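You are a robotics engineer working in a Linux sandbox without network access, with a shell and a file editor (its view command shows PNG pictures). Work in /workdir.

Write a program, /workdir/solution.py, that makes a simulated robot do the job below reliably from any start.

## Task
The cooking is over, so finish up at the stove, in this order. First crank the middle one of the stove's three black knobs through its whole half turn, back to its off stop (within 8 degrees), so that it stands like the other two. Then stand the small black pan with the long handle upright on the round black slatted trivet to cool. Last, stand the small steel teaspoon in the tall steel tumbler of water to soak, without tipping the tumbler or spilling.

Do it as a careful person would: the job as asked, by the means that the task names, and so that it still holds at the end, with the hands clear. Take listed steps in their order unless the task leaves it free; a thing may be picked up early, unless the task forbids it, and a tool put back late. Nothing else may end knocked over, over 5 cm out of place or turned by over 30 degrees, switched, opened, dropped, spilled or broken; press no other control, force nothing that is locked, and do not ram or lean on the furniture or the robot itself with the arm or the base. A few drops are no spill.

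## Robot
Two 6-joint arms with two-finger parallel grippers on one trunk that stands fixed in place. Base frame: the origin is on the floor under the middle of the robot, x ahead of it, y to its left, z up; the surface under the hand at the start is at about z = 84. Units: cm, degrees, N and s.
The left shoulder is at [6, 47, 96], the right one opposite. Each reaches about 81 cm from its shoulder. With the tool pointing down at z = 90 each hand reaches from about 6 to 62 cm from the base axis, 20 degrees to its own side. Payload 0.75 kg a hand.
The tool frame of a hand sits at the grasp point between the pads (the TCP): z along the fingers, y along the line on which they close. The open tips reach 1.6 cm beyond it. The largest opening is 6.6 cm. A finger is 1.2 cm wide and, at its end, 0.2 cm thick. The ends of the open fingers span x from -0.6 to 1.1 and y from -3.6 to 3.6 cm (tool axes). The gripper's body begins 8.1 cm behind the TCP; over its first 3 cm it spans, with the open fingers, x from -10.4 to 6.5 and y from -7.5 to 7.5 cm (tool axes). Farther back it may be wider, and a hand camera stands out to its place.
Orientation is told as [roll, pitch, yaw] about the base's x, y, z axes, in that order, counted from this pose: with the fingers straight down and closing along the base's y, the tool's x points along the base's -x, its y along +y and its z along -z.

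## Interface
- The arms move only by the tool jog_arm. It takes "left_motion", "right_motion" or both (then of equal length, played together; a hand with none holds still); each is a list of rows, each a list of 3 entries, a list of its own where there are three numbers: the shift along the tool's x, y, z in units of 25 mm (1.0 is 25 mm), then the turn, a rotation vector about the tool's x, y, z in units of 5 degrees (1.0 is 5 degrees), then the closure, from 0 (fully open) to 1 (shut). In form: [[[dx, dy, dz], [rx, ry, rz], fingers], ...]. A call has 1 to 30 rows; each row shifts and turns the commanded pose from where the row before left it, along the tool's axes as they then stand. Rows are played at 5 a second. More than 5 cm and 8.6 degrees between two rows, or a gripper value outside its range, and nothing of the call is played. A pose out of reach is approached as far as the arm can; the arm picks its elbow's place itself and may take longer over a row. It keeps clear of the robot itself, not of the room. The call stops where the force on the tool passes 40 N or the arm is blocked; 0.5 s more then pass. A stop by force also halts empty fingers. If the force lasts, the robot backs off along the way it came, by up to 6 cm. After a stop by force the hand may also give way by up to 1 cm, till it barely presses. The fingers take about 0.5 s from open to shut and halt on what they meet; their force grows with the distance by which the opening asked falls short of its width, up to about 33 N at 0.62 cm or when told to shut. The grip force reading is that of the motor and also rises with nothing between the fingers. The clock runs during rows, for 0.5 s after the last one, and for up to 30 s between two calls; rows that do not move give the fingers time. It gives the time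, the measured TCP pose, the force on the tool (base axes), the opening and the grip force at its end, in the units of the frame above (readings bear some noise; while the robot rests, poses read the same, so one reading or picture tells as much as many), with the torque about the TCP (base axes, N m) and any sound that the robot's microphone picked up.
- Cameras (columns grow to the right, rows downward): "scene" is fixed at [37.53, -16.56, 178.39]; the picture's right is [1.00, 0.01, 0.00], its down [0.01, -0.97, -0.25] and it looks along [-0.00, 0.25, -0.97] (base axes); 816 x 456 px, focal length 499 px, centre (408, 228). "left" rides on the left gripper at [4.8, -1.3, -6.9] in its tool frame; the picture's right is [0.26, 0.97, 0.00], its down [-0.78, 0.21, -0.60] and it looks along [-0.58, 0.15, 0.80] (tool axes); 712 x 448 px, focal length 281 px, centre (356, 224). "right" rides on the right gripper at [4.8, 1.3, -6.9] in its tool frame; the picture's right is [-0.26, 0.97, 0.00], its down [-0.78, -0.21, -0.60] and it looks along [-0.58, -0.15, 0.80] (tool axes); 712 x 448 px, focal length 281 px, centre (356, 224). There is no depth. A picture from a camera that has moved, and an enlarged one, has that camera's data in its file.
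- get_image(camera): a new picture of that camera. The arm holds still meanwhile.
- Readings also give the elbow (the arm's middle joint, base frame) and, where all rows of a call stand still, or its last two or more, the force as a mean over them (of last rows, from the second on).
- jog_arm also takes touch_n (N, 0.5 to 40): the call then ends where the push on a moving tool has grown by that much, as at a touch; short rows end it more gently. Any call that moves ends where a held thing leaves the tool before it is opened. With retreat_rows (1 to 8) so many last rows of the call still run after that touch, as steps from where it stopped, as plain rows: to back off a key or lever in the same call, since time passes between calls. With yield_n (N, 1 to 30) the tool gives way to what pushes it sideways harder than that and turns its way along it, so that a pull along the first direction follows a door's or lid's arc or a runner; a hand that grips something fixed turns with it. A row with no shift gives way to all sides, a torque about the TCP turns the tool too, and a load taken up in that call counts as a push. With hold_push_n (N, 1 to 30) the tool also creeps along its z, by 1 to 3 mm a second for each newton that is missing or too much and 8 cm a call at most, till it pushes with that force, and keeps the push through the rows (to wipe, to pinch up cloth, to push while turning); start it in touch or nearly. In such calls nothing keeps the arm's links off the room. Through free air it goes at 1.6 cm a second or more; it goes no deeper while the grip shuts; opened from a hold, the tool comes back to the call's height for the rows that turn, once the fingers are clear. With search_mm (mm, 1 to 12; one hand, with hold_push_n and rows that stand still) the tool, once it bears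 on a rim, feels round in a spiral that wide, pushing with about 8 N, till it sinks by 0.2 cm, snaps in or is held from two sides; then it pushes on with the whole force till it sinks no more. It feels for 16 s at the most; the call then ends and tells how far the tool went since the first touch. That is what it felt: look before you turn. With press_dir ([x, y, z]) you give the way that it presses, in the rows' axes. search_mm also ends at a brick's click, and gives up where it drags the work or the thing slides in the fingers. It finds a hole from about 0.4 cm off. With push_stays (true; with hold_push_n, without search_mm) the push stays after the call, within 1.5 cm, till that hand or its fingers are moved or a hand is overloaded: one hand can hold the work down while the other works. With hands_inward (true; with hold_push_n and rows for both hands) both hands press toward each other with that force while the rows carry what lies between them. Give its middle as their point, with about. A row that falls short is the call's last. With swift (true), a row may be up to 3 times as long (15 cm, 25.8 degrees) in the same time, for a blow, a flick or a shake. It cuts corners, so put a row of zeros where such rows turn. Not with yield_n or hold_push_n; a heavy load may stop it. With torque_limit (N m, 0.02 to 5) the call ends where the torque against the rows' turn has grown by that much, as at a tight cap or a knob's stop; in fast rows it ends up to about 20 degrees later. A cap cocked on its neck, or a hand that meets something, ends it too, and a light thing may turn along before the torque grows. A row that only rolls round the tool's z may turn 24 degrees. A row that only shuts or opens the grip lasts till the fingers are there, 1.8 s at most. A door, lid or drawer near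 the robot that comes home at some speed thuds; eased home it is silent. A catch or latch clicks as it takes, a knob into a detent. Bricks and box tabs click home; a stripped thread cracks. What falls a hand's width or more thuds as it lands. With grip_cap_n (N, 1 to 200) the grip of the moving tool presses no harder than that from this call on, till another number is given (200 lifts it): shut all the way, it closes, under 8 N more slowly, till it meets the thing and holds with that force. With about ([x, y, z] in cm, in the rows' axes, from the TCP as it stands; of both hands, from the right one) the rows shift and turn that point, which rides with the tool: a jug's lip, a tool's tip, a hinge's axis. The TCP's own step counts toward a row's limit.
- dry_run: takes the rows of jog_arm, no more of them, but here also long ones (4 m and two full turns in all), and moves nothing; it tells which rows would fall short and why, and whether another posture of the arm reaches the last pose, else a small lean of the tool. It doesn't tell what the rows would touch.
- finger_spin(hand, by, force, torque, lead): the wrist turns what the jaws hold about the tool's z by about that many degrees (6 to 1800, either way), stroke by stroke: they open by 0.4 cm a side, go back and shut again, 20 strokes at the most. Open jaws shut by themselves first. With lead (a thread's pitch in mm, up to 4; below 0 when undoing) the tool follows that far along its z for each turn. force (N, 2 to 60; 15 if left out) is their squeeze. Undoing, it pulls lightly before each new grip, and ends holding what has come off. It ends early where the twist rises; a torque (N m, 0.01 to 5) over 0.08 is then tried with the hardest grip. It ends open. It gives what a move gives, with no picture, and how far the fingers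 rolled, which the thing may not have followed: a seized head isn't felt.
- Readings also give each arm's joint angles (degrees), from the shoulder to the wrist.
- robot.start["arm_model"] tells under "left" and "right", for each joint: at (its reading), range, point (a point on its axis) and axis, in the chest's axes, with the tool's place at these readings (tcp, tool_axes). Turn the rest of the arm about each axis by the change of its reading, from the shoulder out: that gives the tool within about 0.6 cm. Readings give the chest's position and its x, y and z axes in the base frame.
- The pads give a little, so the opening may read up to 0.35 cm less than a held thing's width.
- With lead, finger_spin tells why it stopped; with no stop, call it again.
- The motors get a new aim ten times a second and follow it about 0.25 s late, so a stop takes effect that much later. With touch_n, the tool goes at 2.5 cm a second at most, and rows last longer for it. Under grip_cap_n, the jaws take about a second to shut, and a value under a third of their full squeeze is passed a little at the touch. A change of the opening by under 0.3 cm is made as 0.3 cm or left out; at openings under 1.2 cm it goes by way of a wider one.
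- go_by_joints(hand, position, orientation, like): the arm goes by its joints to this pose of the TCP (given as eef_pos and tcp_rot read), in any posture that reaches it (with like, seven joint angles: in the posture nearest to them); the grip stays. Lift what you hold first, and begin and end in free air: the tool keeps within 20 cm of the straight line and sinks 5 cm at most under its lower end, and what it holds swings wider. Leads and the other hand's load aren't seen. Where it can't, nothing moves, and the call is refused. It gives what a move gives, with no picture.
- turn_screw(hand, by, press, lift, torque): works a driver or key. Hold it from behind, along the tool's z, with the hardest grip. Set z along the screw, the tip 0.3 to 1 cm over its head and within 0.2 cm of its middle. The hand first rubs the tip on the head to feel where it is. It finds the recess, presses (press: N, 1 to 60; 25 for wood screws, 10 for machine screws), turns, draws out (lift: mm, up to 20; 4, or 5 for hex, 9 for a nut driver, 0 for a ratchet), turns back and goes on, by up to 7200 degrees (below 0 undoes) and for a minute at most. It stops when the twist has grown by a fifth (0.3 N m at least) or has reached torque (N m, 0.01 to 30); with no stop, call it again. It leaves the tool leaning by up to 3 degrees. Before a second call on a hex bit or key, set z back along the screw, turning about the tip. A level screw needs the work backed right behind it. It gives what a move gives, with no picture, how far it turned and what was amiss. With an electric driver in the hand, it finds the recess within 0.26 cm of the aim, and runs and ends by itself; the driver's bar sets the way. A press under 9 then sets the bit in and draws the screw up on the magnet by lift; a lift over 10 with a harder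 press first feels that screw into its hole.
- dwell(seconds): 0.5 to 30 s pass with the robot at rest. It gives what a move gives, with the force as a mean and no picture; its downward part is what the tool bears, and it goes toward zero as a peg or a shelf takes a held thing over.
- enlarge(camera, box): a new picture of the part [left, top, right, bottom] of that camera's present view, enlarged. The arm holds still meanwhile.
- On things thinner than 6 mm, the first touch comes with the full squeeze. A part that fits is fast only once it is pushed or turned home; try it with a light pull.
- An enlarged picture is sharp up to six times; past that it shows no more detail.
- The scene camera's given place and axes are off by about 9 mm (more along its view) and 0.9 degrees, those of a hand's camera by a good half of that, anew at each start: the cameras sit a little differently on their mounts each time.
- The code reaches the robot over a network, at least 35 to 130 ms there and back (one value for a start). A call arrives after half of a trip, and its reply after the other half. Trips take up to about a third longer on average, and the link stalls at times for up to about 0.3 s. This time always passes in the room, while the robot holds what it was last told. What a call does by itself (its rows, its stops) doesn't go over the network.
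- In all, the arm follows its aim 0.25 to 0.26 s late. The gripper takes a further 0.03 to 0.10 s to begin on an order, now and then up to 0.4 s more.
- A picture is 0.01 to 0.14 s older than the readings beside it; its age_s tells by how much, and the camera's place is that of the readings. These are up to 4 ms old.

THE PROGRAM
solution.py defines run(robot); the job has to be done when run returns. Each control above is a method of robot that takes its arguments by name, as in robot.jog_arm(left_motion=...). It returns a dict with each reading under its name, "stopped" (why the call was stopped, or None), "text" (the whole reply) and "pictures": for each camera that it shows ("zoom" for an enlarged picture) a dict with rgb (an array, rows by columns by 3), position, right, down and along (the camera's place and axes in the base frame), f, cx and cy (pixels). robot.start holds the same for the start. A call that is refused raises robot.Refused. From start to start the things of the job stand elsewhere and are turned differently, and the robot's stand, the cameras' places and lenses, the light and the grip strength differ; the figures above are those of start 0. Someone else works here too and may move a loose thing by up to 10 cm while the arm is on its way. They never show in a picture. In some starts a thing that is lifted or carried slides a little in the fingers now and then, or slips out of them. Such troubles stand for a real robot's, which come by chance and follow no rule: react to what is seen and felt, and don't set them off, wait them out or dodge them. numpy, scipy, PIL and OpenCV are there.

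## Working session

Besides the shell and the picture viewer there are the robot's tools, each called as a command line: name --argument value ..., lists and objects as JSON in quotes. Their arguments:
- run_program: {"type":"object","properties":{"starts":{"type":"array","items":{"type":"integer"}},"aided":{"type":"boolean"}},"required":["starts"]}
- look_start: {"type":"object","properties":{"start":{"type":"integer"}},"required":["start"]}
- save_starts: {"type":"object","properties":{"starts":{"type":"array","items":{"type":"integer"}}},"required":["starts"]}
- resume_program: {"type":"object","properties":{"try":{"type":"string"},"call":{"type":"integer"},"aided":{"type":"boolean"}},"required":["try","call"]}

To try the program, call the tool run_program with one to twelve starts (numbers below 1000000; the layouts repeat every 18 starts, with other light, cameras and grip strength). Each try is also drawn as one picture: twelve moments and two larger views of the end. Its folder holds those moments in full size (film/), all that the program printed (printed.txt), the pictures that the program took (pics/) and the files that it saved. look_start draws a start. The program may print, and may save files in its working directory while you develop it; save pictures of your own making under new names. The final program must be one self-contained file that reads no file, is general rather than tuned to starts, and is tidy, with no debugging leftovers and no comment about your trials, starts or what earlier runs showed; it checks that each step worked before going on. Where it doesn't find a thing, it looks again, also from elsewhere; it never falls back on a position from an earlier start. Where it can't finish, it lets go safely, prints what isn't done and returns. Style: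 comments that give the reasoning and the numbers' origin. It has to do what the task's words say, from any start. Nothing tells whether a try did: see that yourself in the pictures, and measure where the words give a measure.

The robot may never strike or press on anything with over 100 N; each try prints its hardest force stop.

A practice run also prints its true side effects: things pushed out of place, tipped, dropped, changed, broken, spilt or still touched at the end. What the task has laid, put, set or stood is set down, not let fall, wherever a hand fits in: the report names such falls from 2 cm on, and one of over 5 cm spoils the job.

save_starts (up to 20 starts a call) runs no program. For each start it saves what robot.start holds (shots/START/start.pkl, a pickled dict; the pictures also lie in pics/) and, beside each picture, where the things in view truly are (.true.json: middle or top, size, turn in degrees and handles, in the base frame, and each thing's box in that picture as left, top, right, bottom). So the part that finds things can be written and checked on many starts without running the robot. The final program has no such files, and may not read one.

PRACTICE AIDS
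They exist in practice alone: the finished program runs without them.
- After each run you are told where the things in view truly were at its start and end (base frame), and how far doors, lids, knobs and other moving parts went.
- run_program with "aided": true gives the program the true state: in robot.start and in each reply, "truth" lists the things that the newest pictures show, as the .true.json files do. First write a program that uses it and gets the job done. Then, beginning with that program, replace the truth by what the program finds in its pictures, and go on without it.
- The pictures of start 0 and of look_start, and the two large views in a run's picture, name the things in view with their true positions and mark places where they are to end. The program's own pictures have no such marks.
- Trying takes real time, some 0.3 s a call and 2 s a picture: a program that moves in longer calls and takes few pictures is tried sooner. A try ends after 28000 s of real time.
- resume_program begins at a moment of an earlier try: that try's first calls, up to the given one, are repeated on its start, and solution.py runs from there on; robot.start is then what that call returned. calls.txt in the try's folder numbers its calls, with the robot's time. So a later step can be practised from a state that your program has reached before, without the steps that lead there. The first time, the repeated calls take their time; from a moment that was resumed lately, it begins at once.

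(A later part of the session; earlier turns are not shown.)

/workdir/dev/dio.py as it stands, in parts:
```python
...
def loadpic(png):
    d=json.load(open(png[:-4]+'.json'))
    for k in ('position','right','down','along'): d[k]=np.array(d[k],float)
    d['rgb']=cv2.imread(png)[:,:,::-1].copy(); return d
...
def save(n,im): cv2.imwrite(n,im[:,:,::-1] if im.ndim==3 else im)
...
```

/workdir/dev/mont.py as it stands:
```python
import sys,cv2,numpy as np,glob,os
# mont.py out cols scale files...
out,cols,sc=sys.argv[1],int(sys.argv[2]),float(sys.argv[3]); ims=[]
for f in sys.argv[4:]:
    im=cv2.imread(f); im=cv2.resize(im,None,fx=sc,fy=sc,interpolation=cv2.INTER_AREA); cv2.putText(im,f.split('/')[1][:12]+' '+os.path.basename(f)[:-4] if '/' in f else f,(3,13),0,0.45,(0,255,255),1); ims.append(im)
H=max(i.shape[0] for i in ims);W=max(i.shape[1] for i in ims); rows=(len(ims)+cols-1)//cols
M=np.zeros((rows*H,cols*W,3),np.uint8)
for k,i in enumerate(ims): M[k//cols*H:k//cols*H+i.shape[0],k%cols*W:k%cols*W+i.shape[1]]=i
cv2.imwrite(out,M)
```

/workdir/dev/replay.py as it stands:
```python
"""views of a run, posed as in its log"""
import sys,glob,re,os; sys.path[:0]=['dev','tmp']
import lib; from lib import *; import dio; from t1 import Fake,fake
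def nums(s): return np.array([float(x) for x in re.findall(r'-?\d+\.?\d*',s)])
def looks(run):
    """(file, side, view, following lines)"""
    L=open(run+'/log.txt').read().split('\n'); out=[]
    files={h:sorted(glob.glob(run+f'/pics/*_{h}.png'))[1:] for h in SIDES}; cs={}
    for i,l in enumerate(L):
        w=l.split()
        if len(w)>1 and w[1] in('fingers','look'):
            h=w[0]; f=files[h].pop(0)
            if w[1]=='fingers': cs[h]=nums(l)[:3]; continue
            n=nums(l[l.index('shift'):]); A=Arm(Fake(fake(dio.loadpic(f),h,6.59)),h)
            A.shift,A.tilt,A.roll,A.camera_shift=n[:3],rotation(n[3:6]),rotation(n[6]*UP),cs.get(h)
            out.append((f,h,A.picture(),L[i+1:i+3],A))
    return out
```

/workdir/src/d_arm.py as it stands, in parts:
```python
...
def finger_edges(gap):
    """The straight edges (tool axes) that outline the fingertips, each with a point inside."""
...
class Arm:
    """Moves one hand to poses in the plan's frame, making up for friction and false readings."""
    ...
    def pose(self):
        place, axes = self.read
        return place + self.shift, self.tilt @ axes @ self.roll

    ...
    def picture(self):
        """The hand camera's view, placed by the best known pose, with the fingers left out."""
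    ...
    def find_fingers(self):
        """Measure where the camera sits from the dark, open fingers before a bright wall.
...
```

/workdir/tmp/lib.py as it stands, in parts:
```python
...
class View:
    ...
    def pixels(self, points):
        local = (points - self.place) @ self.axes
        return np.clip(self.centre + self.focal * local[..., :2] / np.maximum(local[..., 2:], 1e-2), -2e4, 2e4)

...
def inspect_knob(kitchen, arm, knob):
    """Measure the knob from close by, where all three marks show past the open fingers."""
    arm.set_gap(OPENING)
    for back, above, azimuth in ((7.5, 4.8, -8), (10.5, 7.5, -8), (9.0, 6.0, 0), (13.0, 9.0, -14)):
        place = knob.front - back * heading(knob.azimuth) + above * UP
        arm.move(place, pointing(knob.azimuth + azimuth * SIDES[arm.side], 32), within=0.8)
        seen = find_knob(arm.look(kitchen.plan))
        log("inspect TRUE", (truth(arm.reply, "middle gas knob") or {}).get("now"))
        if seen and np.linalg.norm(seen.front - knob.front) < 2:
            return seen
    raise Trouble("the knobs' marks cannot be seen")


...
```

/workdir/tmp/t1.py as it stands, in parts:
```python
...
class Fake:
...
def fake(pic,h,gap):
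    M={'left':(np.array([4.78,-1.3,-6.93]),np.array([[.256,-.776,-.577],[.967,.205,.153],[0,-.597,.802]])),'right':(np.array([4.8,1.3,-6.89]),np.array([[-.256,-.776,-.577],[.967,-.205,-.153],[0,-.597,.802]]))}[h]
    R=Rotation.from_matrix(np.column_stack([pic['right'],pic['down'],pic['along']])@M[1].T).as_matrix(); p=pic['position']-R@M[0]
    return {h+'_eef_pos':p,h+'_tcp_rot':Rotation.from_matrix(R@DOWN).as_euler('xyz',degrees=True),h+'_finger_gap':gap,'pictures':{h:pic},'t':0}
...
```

run_program --starts '[4,5,8,14,16,11]' --aided true

```text
start 4: the program ran to its end; ended at 100 s after 54 calls; force stops 0; side effects: none; picture: runs/015_start4/film.png
truly, at the start (base frame, cm): middle gas knob middle [72.7, 12.4, 88.9], turned to 180.0 degrees (shut 0.0, open 180.0); small black tempering pan middle [42.0, -1.7, 87.3], turned -90.0 degrees; trivet top [38.0, 28.0, 85.8], turned -90.0 degrees; teaspoon middle [55.0, -5.0, 84.7], turned -90.0 degrees; tumbler top [44.0, -17.0, 84.4], turned -90.0 degrees; steel tumbler middle [44.0, -17.0, 89.2], turned -90.0 degrees; trivet middle [38.0, 28.0, 84.9], turned -90.0 degrees; lighter plunger middle [60.1, -3.6, 85.0], slid to -0.0 (shut 0.0, open 1.4); kitchen scale middle [40.0, -42.0, 84.9], turned -86.0 degrees; steel gas lighter middle [68.0, -5.5, 84.9], turned 166.0 degrees
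truly, at the end (base frame, cm): middle gas knob middle [72.7, 12.4, 88.9], turned to -0.0 degrees (shut 0.0, open 180.0); small black tempering pan middle [42.0, -1.7, 87.3], turned -90.0 degrees; trivet top [38.0, 28.0, 85.8], turned -90.0 degrees; teaspoon middle [55.0, -5.0, 84.7], turned -90.0 degrees; tumbler top [44.0, -17.0, 84.4], turned -90.0 degrees; trivet middle [38.0, 28.0, 84.9], turned -90.0 degrees; steel tumbler middle [44.0, -17.0, 89.2], turned -90.0 degrees; kitchen scale tare button middle [31.8, -48.1, 85.9], slid to -0.0 (shut 0.0, open 0.2); kitchen scale middle [40.0, -42.0, 84.9], turned -86.0 degrees
truly, parts that move: middle gas knob turns from 0 (shut) to 180 (open) degrees: 180 at the start, -0 to 180 on the way, -0 at the end; lighter plunger slides from 0 (shut) to 14 (open) mm: -0 at the start, -0 to -0 on the way, -0 at the end; kitchen scale tare button slides from 0 (shut) to 2 (open) mm: -0 at the start, -0 to -0 on the way, -0 at the end; left gas knob turns from 0 (shut) to 180 (open) degrees: -0 at the start, -0 to -0 on the way, -0 at the end; right gas knob turns from 0 (shut) to 180 (open) degrees: -0 at the start, -0 to -0 on the way, -0 at the end; pot tongs handle turns from -6 (shut) to 35 (open) degrees: -6 at the start, -6 to -6 on the way, -6 at the end

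start 5: the program ran to its end; ended at 198 s after 103 calls; force stops 1, the hardest at 55 N; side effects: the machine was left at fault (leak burner); the machine was left at fault (leak burner); picture: runs/015_start5/film.png
truly, at the start (base frame, cm): middle gas knob middle [72.7, 12.4, 88.9], turned to 180.0 degrees (shut 0.0, open 180.0); small black tempering pan middle [42.0, -1.7, 87.3], turned -90.0 degrees; trivet top [38.0, 28.0, 85.8], turned -90.0 degrees; teaspoon middle [55.0, -5.0, 84.7], turned -90.0 degrees; tumbler top [44.0, -17.0, 84.4], turned -90.0 degrees; trivet middle [38.0, 28.0, 84.9], turned -90.0 degrees; steel tumbler middle [44.0, -17.0, 89.2], turned -90.0 degrees; lighter plunger middle [60.1, -3.6, 85.0], slid to -0.0 (shut 0.0, open 1.4); kitchen scale middle [40.0, -42.0, 84.9], turned -86.0 degrees; pot tongs handle middle [66.0, 40.9, 85.3], turned to -6.0 degrees (shut -6.0, open 35.0); steel pot tongs middle [63.6, 42.2, 85.6], turned 151.0 degrees; left gas knob middle [72.7, 23.3, 88.9], turned to -0.0 degrees (shut 0.0, open 180.0); kitchen scale tare button middle [31.8, -48.1, 85.9], slid to -0.0 (shut 0.0, open 0.2)
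truly, at the end (base frame, cm): middle gas knob middle [72.7, 12.4, 88.9], turned to -0.0 degrees (shut 0.0, open 180.0); small black tempering pan middle [42.0, -1.7, 87.3], turned -90.0 degrees; trivet top [38.0, 28.0, 85.8], turned -90.0 degrees; teaspoon middle [55.0, -5.0, 84.7], turned -90.0 degrees; tumbler top [44.0, -17.0, 84.4], turned -90.0 degrees; trivet middle [38.0, 28.0, 84.9], turned -90.0 degrees; steel tumbler middle [44.0, -17.0, 89.2], turned -90.0 degrees; kitchen scale tare button middle [31.8, -48.1, 85.9], slid to -0.0 (shut 0.0, open 0.2); kitchen scale middle [40.0, -42.0, 84.9], turned -86.0 degrees
truly, parts that move: middle gas knob turns from 0 (shut) to 180 (open) degrees: 180 at the start, -0 to 180 on the way, -0 at the end; lighter plunger slides from 0 (shut) to 14 (open) mm: -0 at the start, -0 to -0 on the way, -0 at the end; pot tongs handle turns from -6 (shut) to 35 (open) degrees: -6 at the start, -6 to -6 on the way, -6 at the end; left gas knob turns from 0 (shut) to 180 (open) degrees: -0 at the start, -0 to -0 on the way, -0 at the end; kitchen scale tare button slides from 0 (shut) to 2 (open) mm: -0 at the start, -0 to -0 on the way, -0 at the end; right gas knob turns from 0 (shut) to 180 (open) degrees: -0 at the start, -0 to -0 on the way, -0 at the end

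start 8: the program ran to its end; ended at 121 s after 65 calls; force stops 0; side effects: none; picture: runs/015_start8/film.png
truly, at the start (base frame, cm): middle gas knob middle [72.7, 12.4, 88.9], turned to 180.0 degrees (shut 0.0, open 180.0); small black tempering pan middle [42.0, -1.7, 87.3], turned -90.0 degrees; trivet top [38.0, 28.0, 85.8], turned -90.0 degrees; teaspoon middle [55.0, -5.0, 84.7], turned -90.0 degrees; tumbler top [44.0, -17.0, 84.4], turned -90.0 degrees; steel tumbler middle [44.0, -17.0, 89.2], turned -90.0 degrees; trivet middle [38.0, 28.0, 84.9], turned -90.0 degrees; lighter plunger middle [60.1, -3.6, 85.0], slid to -0.0 (shut 0.0, open 1.4); kitchen scale middle [40.0, -42.0, 84.9], turned -86.0 degrees; steel gas lighter middle [68.0, -5.5, 84.9], turned 166.0 degrees; kitchen scale tare button middle [31.8, -48.1, 85.9], slid to -0.0 (shut 0.0, open 0.2); tall steel besan tin lid middle [65.0, -40.0, 96.5], turned -90.0 degrees; right gas knob middle [72.7, 1.2, 88.9], turned to -0.0 degrees (shut 0.0, open 180.0); tall steel besan tin middle [65.0, -40.0, 90.5], turned -90.0 degrees
truly, at the end (base frame, cm): middle gas knob middle [72.7, 12.4, 88.9], turned to 0.0 degrees (shut 0.0, open 180.0); small black tempering pan middle [42.0, -1.7, 87.3], turned -90.0 degrees; trivet top [38.0, 28.0, 85.8], turned -90.0 degrees; teaspoon middle [55.0, -5.0, 84.7], turned -90.0 degrees; tumbler top [44.0, -17.0, 84.4], turned -90.0 degrees; trivet middle [38.0, 28.0, 84.9], turned -90.0 degrees; steel tumbler middle [44.0, -17.0, 89.2], turned -90.0 degrees; kitchen scale middle [40.0, -42.0, 84.9], turned -86.0 degrees
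truly, parts that move: middle gas knob turns from 0 (shut) to 180 (open) degrees: 180 at the start, -0 to 180 on the way, 0 at the end; lighter plunger slides from 0 (shut) to 14 (open) mm: -0 at the start, -0 to -0 on the way, -0 at the end; kitchen scale tare button slides from 0 (shut) to 2 (open) mm: -0 at the start, -0 to -0 on the way, -0 at the end; right gas knob turns from 0 (shut) to 180 (open) degrees: -0 at the start, -0 to -0 on the way, -0 at the end; left gas knob turns from 0 (shut) to 180 (open) degrees: -0 at the start, -0 to -0 on the way, -0 at the end; pot tongs handle turns from -6 (shut) to 35 (open) degrees: -6 at the start, -6 to -6 on the way, -6 at the end

start 14: the program ran to its end; ended at 110 s after 62 calls; force stops 0; side effects: none; picture: runs/015_start14/film.png
truly, at the start (base frame, cm): middle gas knob middle [77.7, 17.4, 88.9], turned to 180.0 degrees (shut 0.0, open 180.0); small black tempering pan middle [47.0, 3.3, 87.3], turned -90.0 degrees; trivet top [43.0, 33.0, 85.8], turned -90.0 degrees; teaspoon middle [60.0, 0.0, 84.7], turned -90.0 degrees; tumbler top [49.0, -12.0, 84.4], turned -90.0 degrees; steel tumbler middle [49.0, -12.0, 89.2], turned -90.0 degrees; trivet middle [43.0, 33.0, 84.9], turned -90.0 degrees; kitchen scale middle [45.0, -37.0, 84.9], turned -86.0 degrees; lighter plunger middle [65.1, 1.4, 85.0], slid to -0.0 (shut 0.0, open 1.4); kitchen scale tare button middle [36.8, -43.1, 85.9], slid to -0.0 (shut 0.0, open 0.2); steel gas lighter middle [73.0, -0.5, 84.9], turned 166.0 degrees; tall steel besan tin lid middle [70.0, -35.0, 96.5], turned -90.0 degrees
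truly, at the end (base frame, cm): middle gas knob middle [77.7, 17.4, 88.9], turned to -0.0 degrees (shut 0.0, open 180.0); small black tempering pan middle [47.0, 3.3, 87.3], turned -90.0 degrees; trivet top [43.0, 33.0, 85.8], turned -90.0 degrees; teaspoon middle [60.0, 0.0, 84.7], turned -90.0 degrees; tumbler top [49.0, -12.0, 84.4], turned -90.0 degrees; steel tumbler middle [49.0, -12.0, 89.2], turned -90.0 degrees; kitchen scale tare button middle [36.8, -43.1, 85.9], slid to -0.0 (shut 0.0, open 0.2); trivet middle [43.0, 33.0, 84.9], turned -90.0 degrees; kitchen scale middle [45.0, -37.0, 84.9], turned -86.0 degrees
truly, parts that move: middle gas knob turns from 0 (shut) to 180 (open) degrees: 180 at the start, -0 to 180 on the way, -0 at the end; lighter plunger slides from 0 (shut) to 14 (open) mm: -0 at the start, -0 to -0 on the way, -0 at the end; kitchen scale tare button slides from 0 (shut) to 2 (open) mm: -0 at the start, -0 to -0 on the way, -0 at the end; left gas knob turns from 0 (shut) to 180 (open) degrees: -0 at the start, -0 to -0 on the way, -0 at the end; top drawer slides from 0 (shut) to 475 (open) mm: 0 at the start, 0 to 0 on the way, 0 at the end; right gas knob turns from 0 (shut) to 180 (open) degrees: -0 at the start, -0 to -0 on the way, -0 at the end; pot tongs handle turns from -6 (shut) to 35 (open) degrees: -6 at the start, -6 to -6 on the way, -6 at the end

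start 16: the program ran to its end; ended at 127 s after 67 calls; force stops 1, the hardest at 40 N; side effects: the machine was left at fault (leak burner); the machine was left at fault (leak burner); picture: runs/015_start16/film.png
truly, at the start (base frame, cm): middle gas knob middle [72.7, 17.4, 88.9], turned to 180.0 degrees (shut 0.0, open 180.0); small black tempering pan middle [42.0, 3.3, 87.3], turned -90.0 degrees; trivet top [38.0, 33.0, 85.8], turned -90.0 degrees; teaspoon middle [55.0, 0.0, 84.7], turned -90.0 degrees; tumbler top [44.0, -12.0, 84.4], turned -90.0 degrees; steel tumbler middle [44.0, -12.0, 89.2], turned -90.0 degrees; trivet middle [38.0, 33.0, 84.9], turned -90.0 degrees; lighter plunger middle [60.1, 1.4, 85.0], slid to -0.0 (shut 0.0, open 1.4); kitchen scale middle [40.0, -37.0, 84.9], turned -86.0 degrees; kitchen scale tare button middle [31.8, -43.1, 85.9], slid to -0.0 (shut 0.0, open 0.2); steel gas lighter middle [68.0, -0.5, 84.9], turned 166.0 degrees
truly, at the end (base frame, cm): middle gas knob middle [72.7, 17.4, 88.9], turned to -0.0 degrees (shut 0.0, open 180.0); small black tempering pan middle [42.0, 3.3, 87.3], turned -90.0 degrees; trivet top [38.0, 33.0, 85.8], turned -90.0 degrees; teaspoon middle [55.0, 0.0, 84.7], turned -90.0 degrees; tumbler top [44.0, -12.0, 84.4], turned -90.0 degrees; steel tumbler middle [44.0, -12.0, 89.2], turned -90.0 degrees; trivet middle [38.0, 33.0, 84.9], turned -90.0 degrees; kitchen scale tare button middle [31.8, -43.1, 85.9], slid to -0.0 (shut 0.0, open 0.2); kitchen scale middle [40.0, -37.0, 84.9], turned -86.0 degrees
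truly, parts that move: middle gas knob turns from 0 (shut) to 180 (open) degrees: 180 at the start, -0 to 180 on the way, -0 at the end; lighter plunger slides from 0 (shut) to 14 (open) mm: -0 at the start, -0 to -0 on the way, -0 at the end; kitchen scale tare button slides from 0 (shut) to 2 (open) mm: -0 at the start, -0 to -0 on the way, -0 at the end; left gas knob turns from 0 (shut) to 180 (open) degrees: -0 at the start, -0 to -0 on the way, -0 at the end; right gas knob turns from 0 (shut) to 180 (open) degrees: -0 at the start, -0 to -0 on the way, -0 at the end; pot tongs handle turns from -6 (shut) to 35 (open) degrees: -6 at the start, -6 to -6 on the way, -6 at the end

start 11: the program ran to its end; ended at 120 s after 65 calls; force stops 0; side effects: none; picture: runs/015_start11/film.png
truly, at the start (base frame, cm): middle gas knob middle [72.7, 12.4, 88.9], turned to 180.0 degrees (shut 0.0, open 180.0); small black tempering pan middle [42.0, -1.7, 87.3], turned -90.0 degrees; trivet top [38.0, 28.0, 85.8], turned -90.0 degrees; teaspoon middle [55.0, -5.0, 84.7], turned -90.0 degrees; tumbler top [44.0, -17.0, 84.4], turned -90.0 degrees; steel tumbler middle [44.0, -17.0, 89.2], turned -90.0 degrees; trivet middle [38.0, 28.0, 84.9], turned -90.0 degrees; lighter plunger middle [60.1, -3.6, 85.0], slid to -0.0 (shut 0.0, open 1.4); kitchen scale middle [40.0, -42.0, 84.9], turned -86.0 degrees; steel gas lighter middle [68.0, -5.5, 84.9], turned 166.0 degrees
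truly, at the end (base frame, cm): middle gas knob middle [72.7, 12.4, 88.9], turned to -0.0 degrees (shut 0.0, open 180.0); small black tempering pan middle [42.0, -1.7, 87.3], turned -90.0 degrees; trivet top [38.0, 28.0, 85.8], turned -90.0 degrees; teaspoon middle [55.0, -5.0, 84.7], turned -90.0 degrees; tumbler top [44.0, -17.0, 84.4], turned -90.0 degrees; trivet middle [38.0, 28.0, 84.9], turned -90.0 degrees; steel tumbler middle [44.0, -17.0, 89.2], turned -90.0 degrees; kitchen scale middle [40.0, -42.0, 84.9], turned -86.0 degrees
truly, parts that move: middle gas knob turns from 0 (shut) to 180 (open) degrees: 180 at the start, -0 to 180 on the way, -0 at the end; lighter plunger slides from 0 (shut) to 14 (open) mm: -0 at the start, -0 to -0 on the way, -0 at the end; kitchen scale tare button slides from 0 (shut) to 2 (open) mm: -0 at the start, -0 to -0 on the way, -0 at the end; left gas knob turns from 0 (shut) to 180 (open) degrees: -0 at the start, -0 to -0 on the way, -0 at the end; right gas knob turns from 0 (shut) to 180 (open) degrees: -0 at the start, -0 to -0 on the way, -0 at the end; pot tongs handle turns from -6 (shut) to 35 (open) degrees: -6 at the start, -6 to -6 on the way, -6 at the end
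```

```bash
cd /workdir; for s in 4 5 8 14 16 11; do echo == $s; grep -E "^(stroke|turned|inspect|left STOP|left fingers|right fingers)|REFUSED|left look" runs/015_start$s/log.txt | sed -E 's/left look ([0-9.]+) .*/t=\1/; s/ F \(.*TRUE/ TRUE/; s/STOP.*\(([-0-9. ]+)\)$/STOP \1/; s/inspect TRUE/I/' | tr '\n' ';' ; echo; done; cat runs/015_start5/printed.txt | head; ls runs/015_start5
```

```text
== 4
left fingers [-0.98 0.57 0.62] [1.02];t=9.50;t=14.20;I 180.00;stroke 0.27 38 True (-14 30) gap 4.30 10.40;turned 4.60 TRUE 143.20;t=35.90;I 143.10;stroke -53.56 38 False (-14 30) gap 2.14 8.20;turned 2.42 TRUE 60.00;t=63.40;I 59.30;stroke -59.44 12.00 True (-14 30) gap 4.39 8.70;turned 4.65 TRUE -0.00;t=87.60;I -0.00;right fingers [0.41 0.37 -0.34] [1.00];
== 5
left fingers [-1.33 0.03 1.22] [0.96];t=9.30;t=14.20;I 180.00;stroke 0.21 38 True (-10 30) gap 4.29 8.80;turned 4.60 TRUE 143.90;t=38.30;I 143.90;stroke -54.96 38 False (-10 30) gap 2.26 9.70;turned 2.44 TRUE 66.80;t=67.20;I 66.80;stroke 23.47 38 False (-10 30) gap 2.34 9.70;turned 2.50 TRUE 60.80;t=89.90;I 60.80;stroke -59.83 12.00 True (-10 30) gap 4.46 8.80;left STOP 4.80 -3.80 -0.40;turned 0.00 TRUE 58.40;t=116.80;I 57.60;stroke -56.94 12.00 True (-10 30) gap 4.49 7.70;left STOP 9.60 -7.20 -0.80;turned 3.19 TRUE 51.90;t=141.70;I 52.00;stroke -50.93 12.00 True (-10 30) gap 4.41 6.60;turned 4.63 TRUE 8.80;t=166.20;I 8.80;stroke -8.78 12.00 True (-10 30) gap 4.19 8.90;turned 4.42 TRUE -0.00;t=185.40;I -0.00;right fingers [0.03 0.42 0.55] [0.89];
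== 8
left fingers [0.92 -0.92 -1.85] [0.87];t=9.10;t=13.80;I 180.00;stroke 0.21 38 True (-10 28) gap 4.27 9.40;turned 4.54 TRUE 141.80;t=36.80;I 141.80;stroke -52.67 38 False (-10 28) gap 2.16 8.20;turned 2.35 TRUE 60.20;t=63.90;I 60.20;stroke -59.99 12.00 True (-10 28) gap 4.43 9.30;turned 4.72 TRUE 5.30;t=88.20;I 5.20;stroke -5.52 12.00 True (-10 28) gap 4.24 9.80;turned 4.67 TRUE -0.00;t=108.30;I 0.00;right fingers [0.57 0.09 -0.90] [0.96];
== 14
left fingers [-0.78 -0.09 -0.65] [0.85];t=9.50;right fingers [-0.36 0.17 -0.69] [0.90];t=26.40;t=32.40;I 180.00;stroke 0.17 38 True (-12 26) gap 4.36 9.90;turned 4.59 TRUE 141.60;t=53.30;I 141.60;stroke -52.66 38 False (-12 26) gap 2.11 9.60;turned 2.38 TRUE 49.40;t=79.70;I 49.20;stroke -48.81 12.00 True (-12 26) gap 4.32 10.10;turned 4.69 TRUE -0.00;t=102.00;I -0.00;
== 16
left fingers [0.26 -0.00 -0.04] [0.96];t=10.30;t=15.10;I 180.00;stroke 0.22 38 True (0 30) gap 4.06 10.40;turned 4.50 TRUE 144.00;t=37.30;I 144.00;left STOP -10.90 4.40 2.20;stroke -54.87 38 False (0 30) gap 2.33 8.20;turned 2.26 TRUE 61.40;t=64.90;I 61.40;stroke -60.87 12.00 True (0 30) gap 4.60 9.70;turned 4.19 TRUE 30.10;t=92.00;I 30.10;stroke -29.54 12.00 True (0 30) gap 4.37 9.80;turned 4.41 TRUE -0.00;t=114.00;I -0.00;right fingers [-1.11 -0.03 1.03] [0.90];
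== 11
left fingers [0.13 0.36 -0.06] [0.90];t=9.30;t=14.20;I 180.00;stroke 0.15 38 True (-4 28) gap 4.17 8.00;turned 4.55 TRUE 146.70;t=36.10;I 146.70;stroke -57.03 38 False (-4 28) gap 2.31 7.70;turned 2.27 TRUE 60.20;t=63.80;I 60.20;stroke -60.10 12.00 True (-4 28) gap 4.55 8.20;turned 4.62 TRUE 8.30;t=87.50;I 8.30;stroke -8.07 12.00 True (-4 28) gap 4.06 8.40;turned 4.51 TRUE -0.00;t=107.70;I -0.00;right fingers [0.02 -0.14 -0.56] [1.01];
calls.txt
film
film.png
log.txt
pics
printed.txt
solution.py
```

```bash
cd /workdir; ls runs/015_start16/film runs/012_start1; python3 dev/mont.py tmp/o.png 3 0.62 $(ls runs/015_start16/film/* | head -12)
```

```text
runs/012_start1:
calls.txt
film
film.png
lag.txt
log.txt
pics
printed.txt
solution.py

runs/015_start16/film:
00_0s.png
01_10s.png
02_24s.png
03_30s.png
04_45s.png
05_58s.png
06_70s.png
07_86s.png
08_97s.png
09_104s.png
10_118s.png
11_127s.png
```

View /workdir/runs/015_start16/film.png

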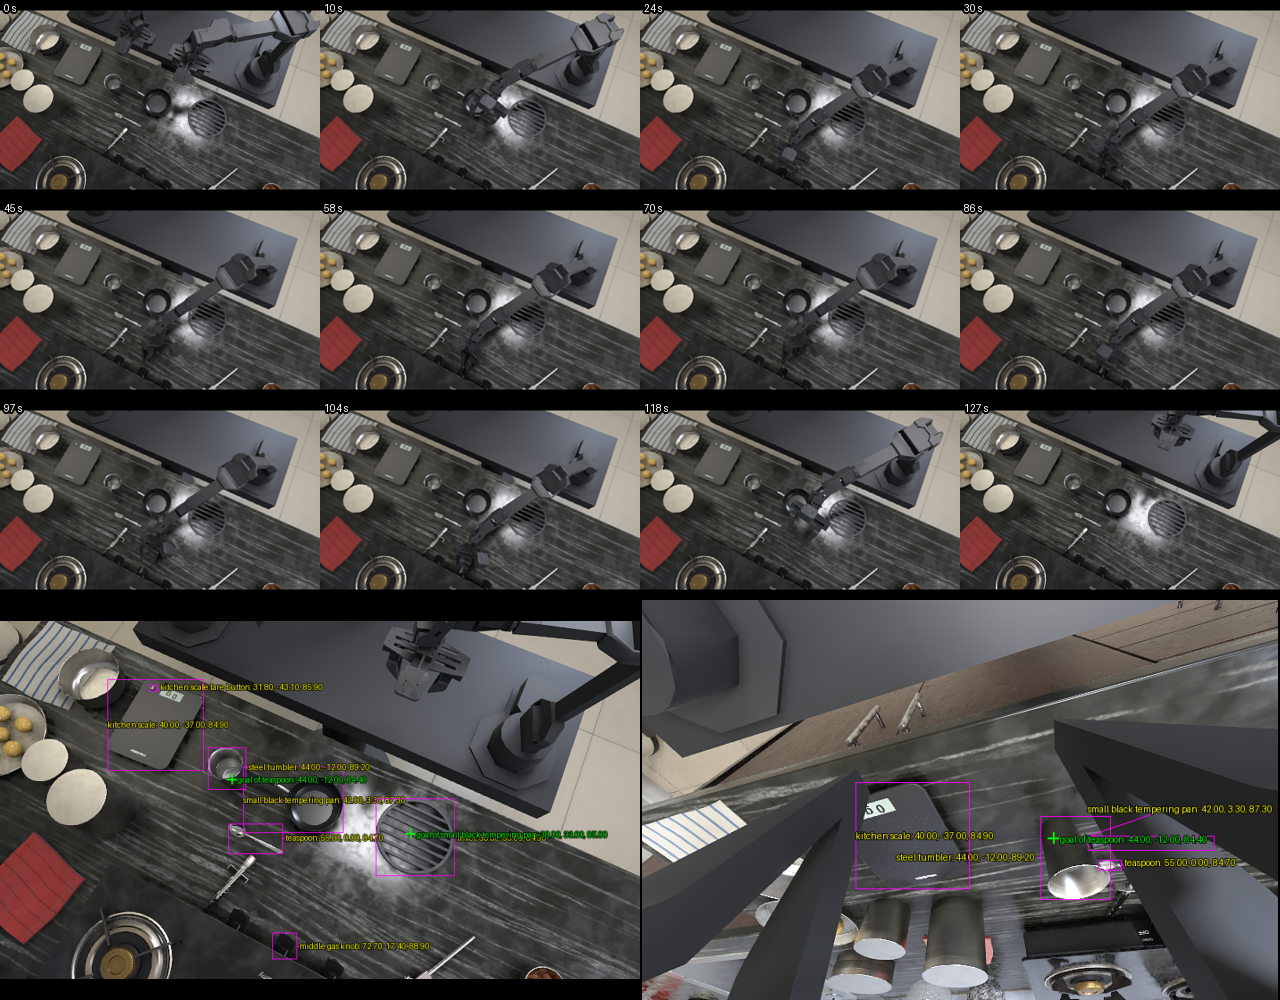

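```bash
cd /workdir; ls runs/015_start16/pics/*left.png | tr '\n' ' '; python3 dev/mont.py tmp/o.png 3 0.62 $(ls runs/015_start16/pics/*left.png | sed -n '2,3p;4p;6,8p')
```

```text
runs/015_start16/pics/000_left.png runs/015_start16/pics/010_left.png runs/015_start16/pics/013_left.png runs/015_start16/pics/016_left.png runs/015_start16/pics/031_left.png runs/015_start16/pics/046_left.png runs/015_start16/pics/063_left.png runs/015_start16/pics/077_left.png 
```

View /workdir/tmp/o.png

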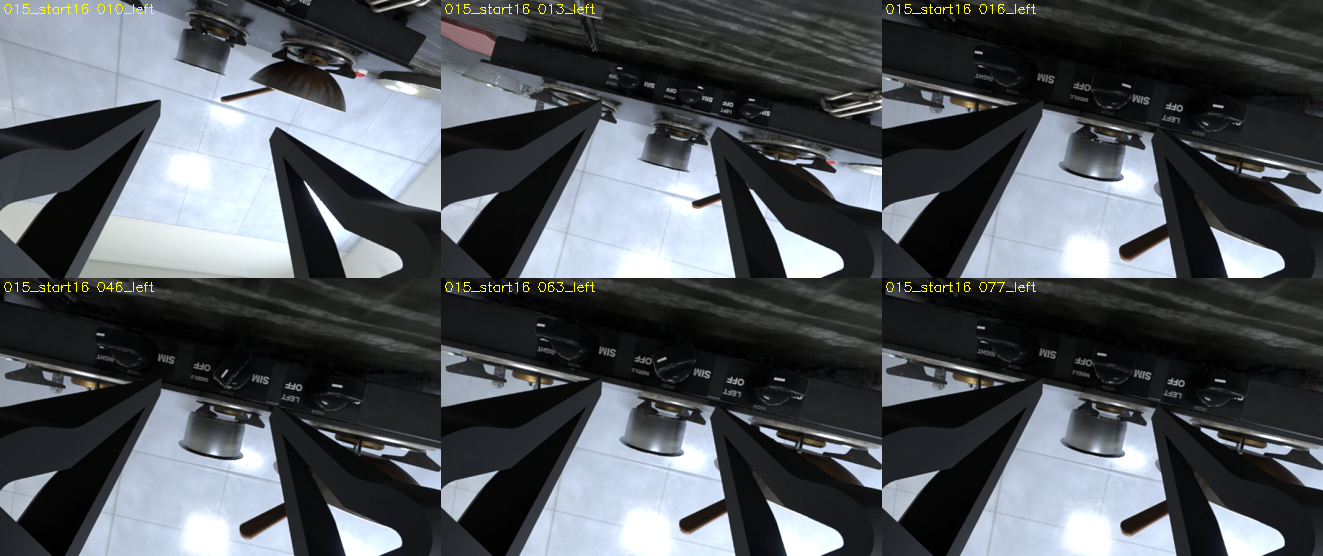

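```bash
cd /workdir; cat runs/015_start4/calls.txt | tr '\n' ';'; echo; cat > solution.py <<'E'
def run(robot):
    for _ in range(3):
        r = robot.dwell(seconds=30)
        print(r["t"], r["text"][-200:])
E
```

```text
1 1.4 s go_by_joints;2 2.8 s go_by_joints;3 2.9 s get_image;4 2.9 s enlarge;5 3.0 s enlarge;6 3.1 s enlarge;7 3.2 s enlarge;8 4.3 s jog_arm;9 7.0 s go_by_joints;10 7.1 s get_image;11 9.5 s jog_arm;12 9.5 s get_image;13 11.6 s jog_arm;14 14.2 s jog_arm;15 14.3 s get_image;16 17.1 s jog_arm;17 18.9 s jog_arm;18 20.6 s jog_arm;19 23.0 s jog_arm;20 25.4 s jog_arm;21 28.5 s jog_arm;22 29.7 s jog_arm;23 32.1 s jog_arm;24 33.6 s jog_arm;25 35.9 s jog_arm;26 36.0 s get_image;27 40.9 s jog_arm;28 43.8 s jog_arm;29 45.6 s jog_arm;30 47.8 s jog_arm;31 50.1 s jog_arm;32 56.5 s jog_arm;33 57.6 s jog_arm;34 59.8 s jog_arm;35 61.0 s jog_arm;36 63.4 s jog_arm;37 63.4 s get_image;38 66.0 s jog_arm;39 69.2 s jog_arm;40 71.0 s jog_arm;41 73.4 s jog_arm;42 76.0 s jog_arm;43 81.4 s jog_arm;44 82.5 s jog_arm;45 84.9 s jog_arm;46 85.9 s jog_arm;47 87.6 s jog_arm;48 87.7 s get_image;49 91.6 s jog_arm;50 93.4 s go_by_joints;51 94.4 s jog_arm;52 97.1 s go_by_joints;53 97.2 s get_image;54 100.2 s go_by_joints;
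```

resume_program --try "015_start4" --call 26

```text
start 4: the program ran to its end; ended at 128 s after 3 calls; force stops 0; side effects: the machine was left at fault (leak burner); the machine was left at fault (leak burner); picture: runs/016_start4/film.png
truly, at the start (base frame, cm): middle gas knob middle [72.7, 12.4, 88.9], turned to 180.0 degrees (shut 0.0, open 180.0); small black tempering pan middle [42.0, -1.7, 87.3], turned -90.0 degrees; trivet top [38.0, 28.0, 85.8], turned -90.0 degrees; teaspoon middle [55.0, -5.0, 84.7], turned -90.0 degrees; tumbler top [44.0, -17.0, 84.4], turned -90.0 degrees; steel tumbler middle [44.0, -17.0, 89.2], turned -90.0 degrees; trivet middle [38.0, 28.0, 84.9], turned -90.0 degrees; lighter plunger middle [60.1, -3.6, 85.0], slid to -0.0 (shut 0.0, open 1.4); kitchen scale middle [40.0, -42.0, 84.9], turned -86.0 degrees; steel gas lighter middle [68.0, -5.5, 84.9], turned 166.0 degrees
truly, at the end (base frame, cm): middle gas knob middle [72.7, 12.4, 88.9], turned to 143.1 degrees (shut 0.0, open 180.0); small black tempering pan middle [42.0, -1.7, 87.3], turned -90.0 degrees; teaspoon middle [55.0, -5.0, 84.7], turned -90.0 degrees; tumbler top [44.0, -17.0, 84.4], turned -90.0 degrees; left gas knob middle [72.7, 23.3, 88.9], turned to -0.0 degrees (shut 0.0, open 180.0); right gas knob middle [72.7, 1.2, 88.9], turned to -0.0 degrees (shut 0.0, open 180.0); lighter plunger middle [60.1, -3.6, 85.0], slid to -0.0 (shut 0.0, open 1.4); steel gas lighter middle [68.0, -5.5, 84.9], turned 166.0 degrees; steel pot tongs middle [63.6, 42.2, 85.6], turned 151.0 degrees; pot tongs handle middle [66.0, 40.9, 85.3], turned to -6.0 degrees (shut -6.0, open 35.0); trivet middle [38.0, 28.0, 84.9],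 turned -90.0 degrees; wooden spoon middle [83.3, 32.2, 102.8], turned -116.0 degrees; top drawer middle [48.8, 33.5, 72.3], slid to 0.0 (shut 0.0, open 47.5); steel tumbler middle [44.0, -17.0, 89.2], turned -90.0 degrees; right brass burner middle [89.2, -14.5, 94.3], turned -90.0 degrees; black pan support middle [89.2, -14.5, 94.4], turned -42.0 degrees
truly, parts that move: middle gas knob turns from 0 (shut) to 180 (open) degrees: 180 at the start, 143.1 to 180 on the way, 143.1 at the end; lighter plunger slides from 0 (shut) to 14 (open) mm: -0 at the start, -0 to -0 on the way, -0 at the end; kitchen scale tare button slides from 0 (shut) to 2 (open) mm: -0 at the start, -0 to -0 on the way, -0 at the end; left gas knob turns from 0 (shut) to 180 (open) degrees: -0 at the start, -0 to -0 on the way, -0 at the end; right gas knob turns from 0 (shut) to 180 (open) degrees: -0 at the start, -0 to -0 on the way, -0 at the end; pot tongs handle turns from -6 (shut) to 35 (open) degrees: -6 at the start, -6 to -6 on the way, -6 at the end; top drawer slides from 0 (shut) to 475 (open) mm: 0 at the start, 0 to 0 on the way, 0 at the end
66.5 .0
right_joint angles: [69.7, -13.3, 0.0, 100.5, -0.1, 92.9, 69.7]
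right_elbow: [5.6, -48.02, 126.6]
chest position: [0.01, 0.01, 95.99]
chest axes: [[1.0, 0.0, 0.0], [0.0, 1.0, 0.0], [0.0, 0.0, 1.0]]
97.1 .0
right_joint angles: [69.6, -13.4, 0.0, 100.6, 0.1, 92.8, 69.7]
right_elbow: [5.61, -48.1, 126.61]
chest position: [0.01, 0.01, 95.99]
chest axes: [[1.0, 0.0, 0.0], [0.0, 1.0, 0.0], [0.0, 0.0, 1.0]]
127.7 .0
right_joint angles: [69.6, -13.5, 0.0, 100.6, 0.1, 92.8, 69.7]
right_elbow: [5.61, -48.1, 126.61]
chest position: [0.01, 0.01, 95.99]
chest axes: [[1.0, 0.0, 0.0], [0.0, 1.0, 0.0], [0.0, 0.0, 1.0]]
```

```bash
cd /workdir; cat > solution.py <<'E'
def run(robot):
    robot.dwell(seconds=0.5)
E
```

```text
(no output)
```

resume_program --try "015_start4" --call 42

```text
start 4: the program ran to its end; ended at 77 s after 1 calls; force stops 0; side effects: knob is still touched; the machine was left at fault (leak burner); the machine was left at fault (leak burner); picture: runs/017_start4/film.png
truly, at the start (base frame, cm): middle gas knob middle [72.7, 12.4, 88.9], turned to 180.0 degrees (shut 0.0, open 180.0); small black tempering pan middle [42.0, -1.7, 87.3], turned -90.0 degrees; trivet top [38.0, 28.0, 85.8], turned -90.0 degrees; teaspoon middle [55.0, -5.0, 84.7], turned -90.0 degrees; tumbler top [44.0, -17.0, 84.4], turned -90.0 degrees; steel tumbler middle [44.0, -17.0, 89.2], turned -90.0 degrees; trivet middle [38.0, 28.0, 84.9], turned -90.0 degrees; lighter plunger middle [60.1, -3.6, 85.0], slid to -0.0 (shut 0.0, open 1.4); kitchen scale middle [40.0, -42.0, 84.9], turned -86.0 degrees; steel gas lighter middle [68.0, -5.5, 84.9], turned 166.0 degrees
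truly, at the end (base frame, cm): middle gas knob middle [72.7, 12.4, 88.9], turned to 59.4 degrees (shut 0.0, open 180.0); small black tempering pan middle [42.0, -1.7, 87.3], turned -90.0 degrees; teaspoon middle [55.0, -5.0, 84.7], turned -90.0 degrees; tumbler top [44.0, -17.0, 84.4], turned -90.0 degrees; left gas knob middle [72.7, 23.3, 88.9], turned to -0.0 degrees (shut 0.0, open 180.0); right gas knob middle [72.7, 1.2, 88.9], turned to -0.0 degrees (shut 0.0, open 180.0); steel gas lighter middle [68.0, -5.5, 84.9], turned 166.0 degrees; lighter plunger middle [60.1, -3.6, 85.0], slid to -0.0 (shut 0.0, open 1.4); wooden spoon middle [83.3, 32.2, 102.8], turned -116.0 degrees; steel pot tongs middle [63.6, 42.2, 85.6], turned 151.0 degrees; pot tongs handle middle [66.0, 40.9, 85.3], turned to -6.0 degrees (shut -6.0, open 35.0); black pan support middle [100.7, 13.8, 94.4], turned -50.0 degrees; middle brass burner middle [100.7, 13.8, 94.3], turned -90.0 degrees; black pan support middle [89.2, -14.5, 94.4], turned -42.0 degrees; right brass burner middle [89.2, -14.5, 94.3], turned -90.0 degrees; black pan support middle [89.2, 40.3, 94.3], turned -54.0 degrees
truly, parts that move: middle gas knob turns from 0 (shut) to 180 (open) degrees: 180 at the start, 59.3 to 180 on the way, 59.4 at the end; lighter plunger slides from 0 (shut) to 14 (open) mm: -0 at the start, -0 to -0 on the way, -0 at the end; left gas knob turns from 0 (shut) to 180 (open) degrees: -0 at the start, -0 to -0 on the way, -0 at the end; right gas knob turns from 0 (shut) to 180 (open) degrees: -0 at the start, -0 to -0 on the way, -0 at the end; pot tongs handle turns from -6 (shut) to 35 (open) degrees: -6 at the start, -6 to -6 on the way, -6 at the end; top drawer slides from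 0 (shut) to 475 (open) mm: 0 at the start, 0 to 0 on the way, 0 at the end
```

```bash
cd /workdir; tail -1 runs/015_start16/calls.txt; cat > solution.py <<'E'
def run(robot):
    for _ in range(5):
        robot.dwell(seconds=30)
E
```

```text
67 127.4 s go_by_joints
```

resume_program --try "015_start16" --call 66

```text
start 16: the program ran to its end; ended at 278 s after 5 calls; force stops 1, the hardest at 40 N; side effects: none; picture: runs/018_start16/film.png
truly, at the start (base frame, cm): middle gas knob middle [72.7, 17.4, 88.9], turned to 180.0 degrees (shut 0.0, open 180.0); small black tempering pan middle [42.0, 3.3, 87.3], turned -90.0 degrees; trivet top [38.0, 33.0, 85.8], turned -90.0 degrees; teaspoon middle [55.0, 0.0, 84.7], turned -90.0 degrees; tumbler top [44.0, -12.0, 84.4], turned -90.0 degrees; steel tumbler middle [44.0, -12.0, 89.2], turned -90.0 degrees; trivet middle [38.0, 33.0, 84.9], turned -90.0 degrees; lighter plunger middle [60.1, 1.4, 85.0], slid to -0.0 (shut 0.0, open 1.4); kitchen scale middle [40.0, -37.0, 84.9], turned -86.0 degrees; kitchen scale tare button middle [31.8, -43.1, 85.9], slid to -0.0 (shut 0.0, open 0.2); steel gas lighter middle [68.0, -0.5, 84.9], turned 166.0 degrees
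truly, at the end (base frame, cm): middle gas knob middle [72.7, 17.4, 88.9], turned to -0.0 degrees (shut 0.0, open 180.0); small black tempering pan middle [42.0, 3.3, 87.3], turned -90.0 degrees; trivet top [38.0, 33.0, 85.8], turned -90.0 degrees; teaspoon middle [55.0, 0.0, 84.7], turned -90.0 degrees; tumbler top [44.0, -12.0, 84.4], turned -90.0 degrees; steel tumbler middle [44.0, -12.0, 89.2], turned -90.0 degrees; tall steel besan tin lid middle [65.0, -35.0, 96.5], turned -90.0 degrees; kitchen scale middle [40.0, -37.0, 84.9], turned -86.0 degrees; tall steel besan tin middle [65.0, -35.0, 90.5], turned -90.0 degrees; lighter plunger middle [60.1, 1.4, 85.0], slid to -0.0 (shut 0.0, open 1.4); steel gas lighter middle [68.0, -0.5, 84.9], turned 166.0 degrees; trivet middle [38.0, 33.0, 84.9], turned -90.0 degrees; short steel ghee tin lid middle [61.0, -50.0, 92.0], turned -90.0 degrees; short steel ghee tin middle [61.0, -50.0, 88.3], turned -90.0 degrees; right gas knob middle [72.7, 6.2, 88.9], turned to -0.0 degrees (shut 0.0, open 180.0); right brass burner middle [89.2, -9.5, 94.3], turned -90.0 degrees
truly, parts that move: middle gas knob turns from 0 (shut) to 180 (open) degrees: 180 at the start, -0 to 180 on the way, -0 at the end; lighter plunger slides from 0 (shut) to 14 (open) mm: -0 at the start, -0 to -0 on the way, -0 at the end; kitchen scale tare button slides from 0 (shut) to 2 (open) mm: -0 at the start, -0 to -0 on the way, -0 at the end; left gas knob turns from 0 (shut) to 180 (open) degrees: -0 at the start, -0 to -0 on the way, -0 at the end; right gas knob turns from 0 (shut) to 180 (open) degrees: -0 at the start, -0 to -0 on the way, -0 at the end; pot tongs handle turns from -6 (shut) to 35 (open) degrees: -6 at the start, -6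 to -6 on the way, -6 at the end
```

```bash
cd /workdir; grep -H "fingers" runs/012_start{4,5,8,14}/log.txt | cut -c6-; grep -E "^(left  move|stroke|turned|left STOP|knob|left look)" runs/015_start5/log.txt | sed -n '1,5p;25,52p' | cut -c1-175; cat > tmp/ov.py <<'E'
import sys; sys.path[:0]=['dev','tmp']
from replay import *
ims=[]
for f in sys.argv[1:]:
    h='left' if 'left' in f else 'right'
    A=Arm(Fake(fake(dio.loadpic(f),h,6.59)),h); A.find_fingers(); v=A.picture(); p,R=A.pose()
    im=cv2.resize((255*(v.rgb/255)**.6).astype(np.uint8),None,fx=2,fy=2)
    for e,_ in finger_edges(6.59):
        a,b=(v.pixels(p+e@R.T)*2+.5); cv2.line(im,tuple(a.round().astype(int)),tuple(b.round().astype(int)),(255,0,0),1)
    ims.append(im[240:640,300:1100])
dio.save('tmp/o.png',np.hstack(ims))
E
python3 tmp/ov.py runs/015_start5/pics/010_left.png runs/015_start8/pics/010_left.png
```

```text
012_start4/log.txt:left fingers [-0.99 0.57 0.62] [1.18]
012_start4/log.txt:right fingers [0.38 0.35 -0.28] [1.22]
012_start5/log.txt:left fingers [-1.34 0.03 1.23] [0.98]
012_start5/log.txt:right fingers [0.01 0.40 0.60] [0.99]
012_start8/log.txt:left fingers [0.67 -0.67 -1.03] [0.86]
012_start8/log.txt:right fingers [0.55 0.07 -0.87] [0.97]
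012_start14/log.txt:left fingers [-0.79 -0.09 -0.68] [0.63]
012_start14/log.txt:right fingers [-0.35 0.17 -0.66] [0.80]
012_start14/log.txt:left fingers [-1.02 0.21 0.20] [0.62]
012_start14/log.txt:right fingers [-0.36 0.17 -0.61] [0.79]
left  move [52.00 15.00 100.00] miss [-0.08 0.02 -0.09] [0.02 0.40 -0.06] sag [0.01 0.01 0.01 -0.44 -0.08 0.34] F (-5.60 6.10 -4.60)
left look 9.30 fix ([-1.80 -0.89 -0.44] [0.42 -0.17 0.86]) shift [-1.80 -0.89 -0.44] tilt [0.56 -0.19 0.74] roll -0.19 (160 0.41 79)
knob 49 8 ((2.53 [68.31 11.43 88.58 -1.11 -0.29 179.70]) (19.01 [72.67 13.28 89.33 -3.87 -0.32 4.58]))
left  move [60.81 11.57 93.38] miss [-0.06 0.12 -0.03] [-0.25 0.10 -0.09] sag [0.00 0.09 -0.13 -0.38 -0.22 0.20] F (0.30 -0.20 -0.20)
left look 14.20 fix ([-0.30 -0.19 -0.15] [0.01 -0.66 0.42]) shift [-2.11 -1.08 -0.59] tilt [0.58 -0.85 1.16] roll -0.21 (104 0.18 22)
left  move [63.91 11.71 88.58] miss [-0.07 -0.04 -0.17] [0.27 0.09 0.19] sag [-0.01 0.05 -0.04 0.09 -0.03 -0.17] F (-5.40 4.10 -1.20)
left  move [60.60 11.58 93.41] miss [-0.14 0.02 -0.09] [0.18 0.14 -0.09] sag [-0.01 0.17 -0.33 0.13 0.13 -0.33] F (2.60 -1.70 -1.60)
left look 67.20 fix ([0.14 -0.03 0.09] [-0.10 0.45 0.22]) shift [-1.97 -1.11 -0.50] tilt [0.72 -0.44 1.22] roll -0.49 (105 0.17 21)
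knob 22 78 ((2.74 [68.25 11.59 88.64 -0.41 -0.20 66.53]) (22.78 [67.55 13.02 90.21 -1.24 -0.36 27.95]))
left  move [64.38 11.75 89.09] miss [-0.10 0.10 -0.13] [-0.24 0.11 0.46] sag [-0.05 0.23 -0.61 0.75 0.01 -0.73] F (-6.50 6.80 -0.70)
left  move [66.48 11.73 89.09] miss [0.08 -0.08 -0.06] [0.22 0.14 0.25] sag [-0.03 0.05 -0.26 -0.07 -0.02 0.26] F (-6.00 5.50 -1.00)
left  move [68.18 11.72 89.09] miss [-0.09 -0.03 0.05] [-0.06 0.18 -0.49] sag [-0.03 0.05 -0.26 -0.07 -0.02 0.26] F (-0.50 1.30 -0.40)
stroke 23.47 38 False (-10 30) gap 2.34 9.70
left  move [68.15 11.65 89.34] miss [-0.04 0.02 -0.09] [-0.12 0.08 -0.61] sag [-0.03 0.05 -0.26 -0.07 -0.02 0.26] F (14.30 -11.50 -1.60)
turned 2.50 F (14.30 -11.50 -1.60) T (0.07 0.31 0.49) TRUE 60.80
left  move [64.07 11.30 89.12] miss [0.07 0.04 -0.07] [0.00 -0.23 0.08] sag [-0.03 0.05 -0.26 -0.07 -0.02 0.26] F (-8.00 6.50 -0.50)
left  move [60.75 11.64 93.44] miss [0.19 0.00 0.20] [-0.01 -0.33 -0.32] sag [0.03 -0.01 -0.02 0.02 -0.01 0.09] F (6.70 -5.10 -1.80)
left look 89.90 fix None shift [-1.97 -1.11 -0.50] tilt [0.72 -0.44 1.22] roll -0.49 (96 0.14 14)
knob 34 114 ((3.26 [68.22 11.58 88.60 -0.53 -0.15 59.83]) (13.40 [69.23 13.50 89.17 2.85 0.81 63.05]))
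left  move [64.36 11.75 89.05] miss [-0.01 0.00 0.02] [0.06 0.31 -0.16] sag [0.10 0.06 -0.11 -0.15 0.22 0.17] F (8.00 -6.60 -2.60)
left  move [66.46 11.73 89.05] miss [-0.16 0.08 -0.17] [-0.30 -0.12 0.16] sag [0.05 0.16 -0.41 0.12 0.11 -0.08] F (-10.70 8.40 -1.30)
left  move [68.56 11.71 89.05] miss [0.02 0.01 -0.13] [-0.07 -0.17 -0.11] sag [0.05 0.16 -0.41 0.12 0.11 -0.08] F (10.10 -7.30 -1.90)
stroke -59.83 12.00 True (-10 30) gap 4.46 8.80
left STOP stopped in row 22 (left hand): the force on the tool passed its limit at 55 N (the readings are from after the stop); the commanded pose is now the measured one (4.8
left  move [68.50 11.50 89.12] miss [-0.96 0.31 -2.29] [-0.95 3.72 -6.33] sag [0.05 0.16 -0.41 0.12 0.11 -0.08] F (4.80 -3.80 -0.40)
left  move [67.54 11.81 86.83] miss [-0.01 0.13 -0.18] [-0.13 0.09 0.68] sag [0.05 0.16 -0.41 0.12 0.11 -0.08] F (1.10 -1.30 -0.10)
turned 0.00 F (1.10 -1.30 -0.10) T (0.23 0.21 0.32) TRUE 58.40
left  move [63.30 11.86 86.67] miss [-0.20 -0.09 -0.47] [0.35 0.01 0.83] sag [0.05 0.16 -0.41 0.12 0.11 -0.08] F (2.50 -2.10 -2.50)
left  move [60.72 11.65 93.40] miss [0.00 -0.09 -0.28] [0.11 -0.02 0.57] sag [0.03 -0.02 -0.45 0.49 0.26 -0.16] F (0.40 -1.30 -2.20)
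left look 116.80 fix ([-0.03 -0.03 0.05] [0.05 0.10 0.06]) shift [-2.00 -1.14 -0.46] tilt [0.77 -0.34 1.28] roll -0.48 (105 0.17 23)
knob 26 52 ((2.89 [68.19 11.56 88.64 -0.45 -0.09 56.94]) (16.50 [69.22 13.47 89.22 3.18 0.81 61.59]))
left  move [64.33 11.72 89.09] miss [-0.06 0.11 -0.31] [-0.29 0.26 0.23] sag [0.10 -0.04 -0.64 0.36 0.42 0.07] F (-6.60 6.30 -1.70)
left  move [66.43 11.71 89.09] miss [-0.16 -0.13 -0.01] [-0.17 -0.02 -0.19] sag [-0.04 0.02 -0.71 0.32 0.24 -0.08] F (1.60 0.40 -1.10)
left fingers [-1.34 0.05 1.24] [0.94]
left fingers [0.29 -0.74 -1.00] [0.88]
```

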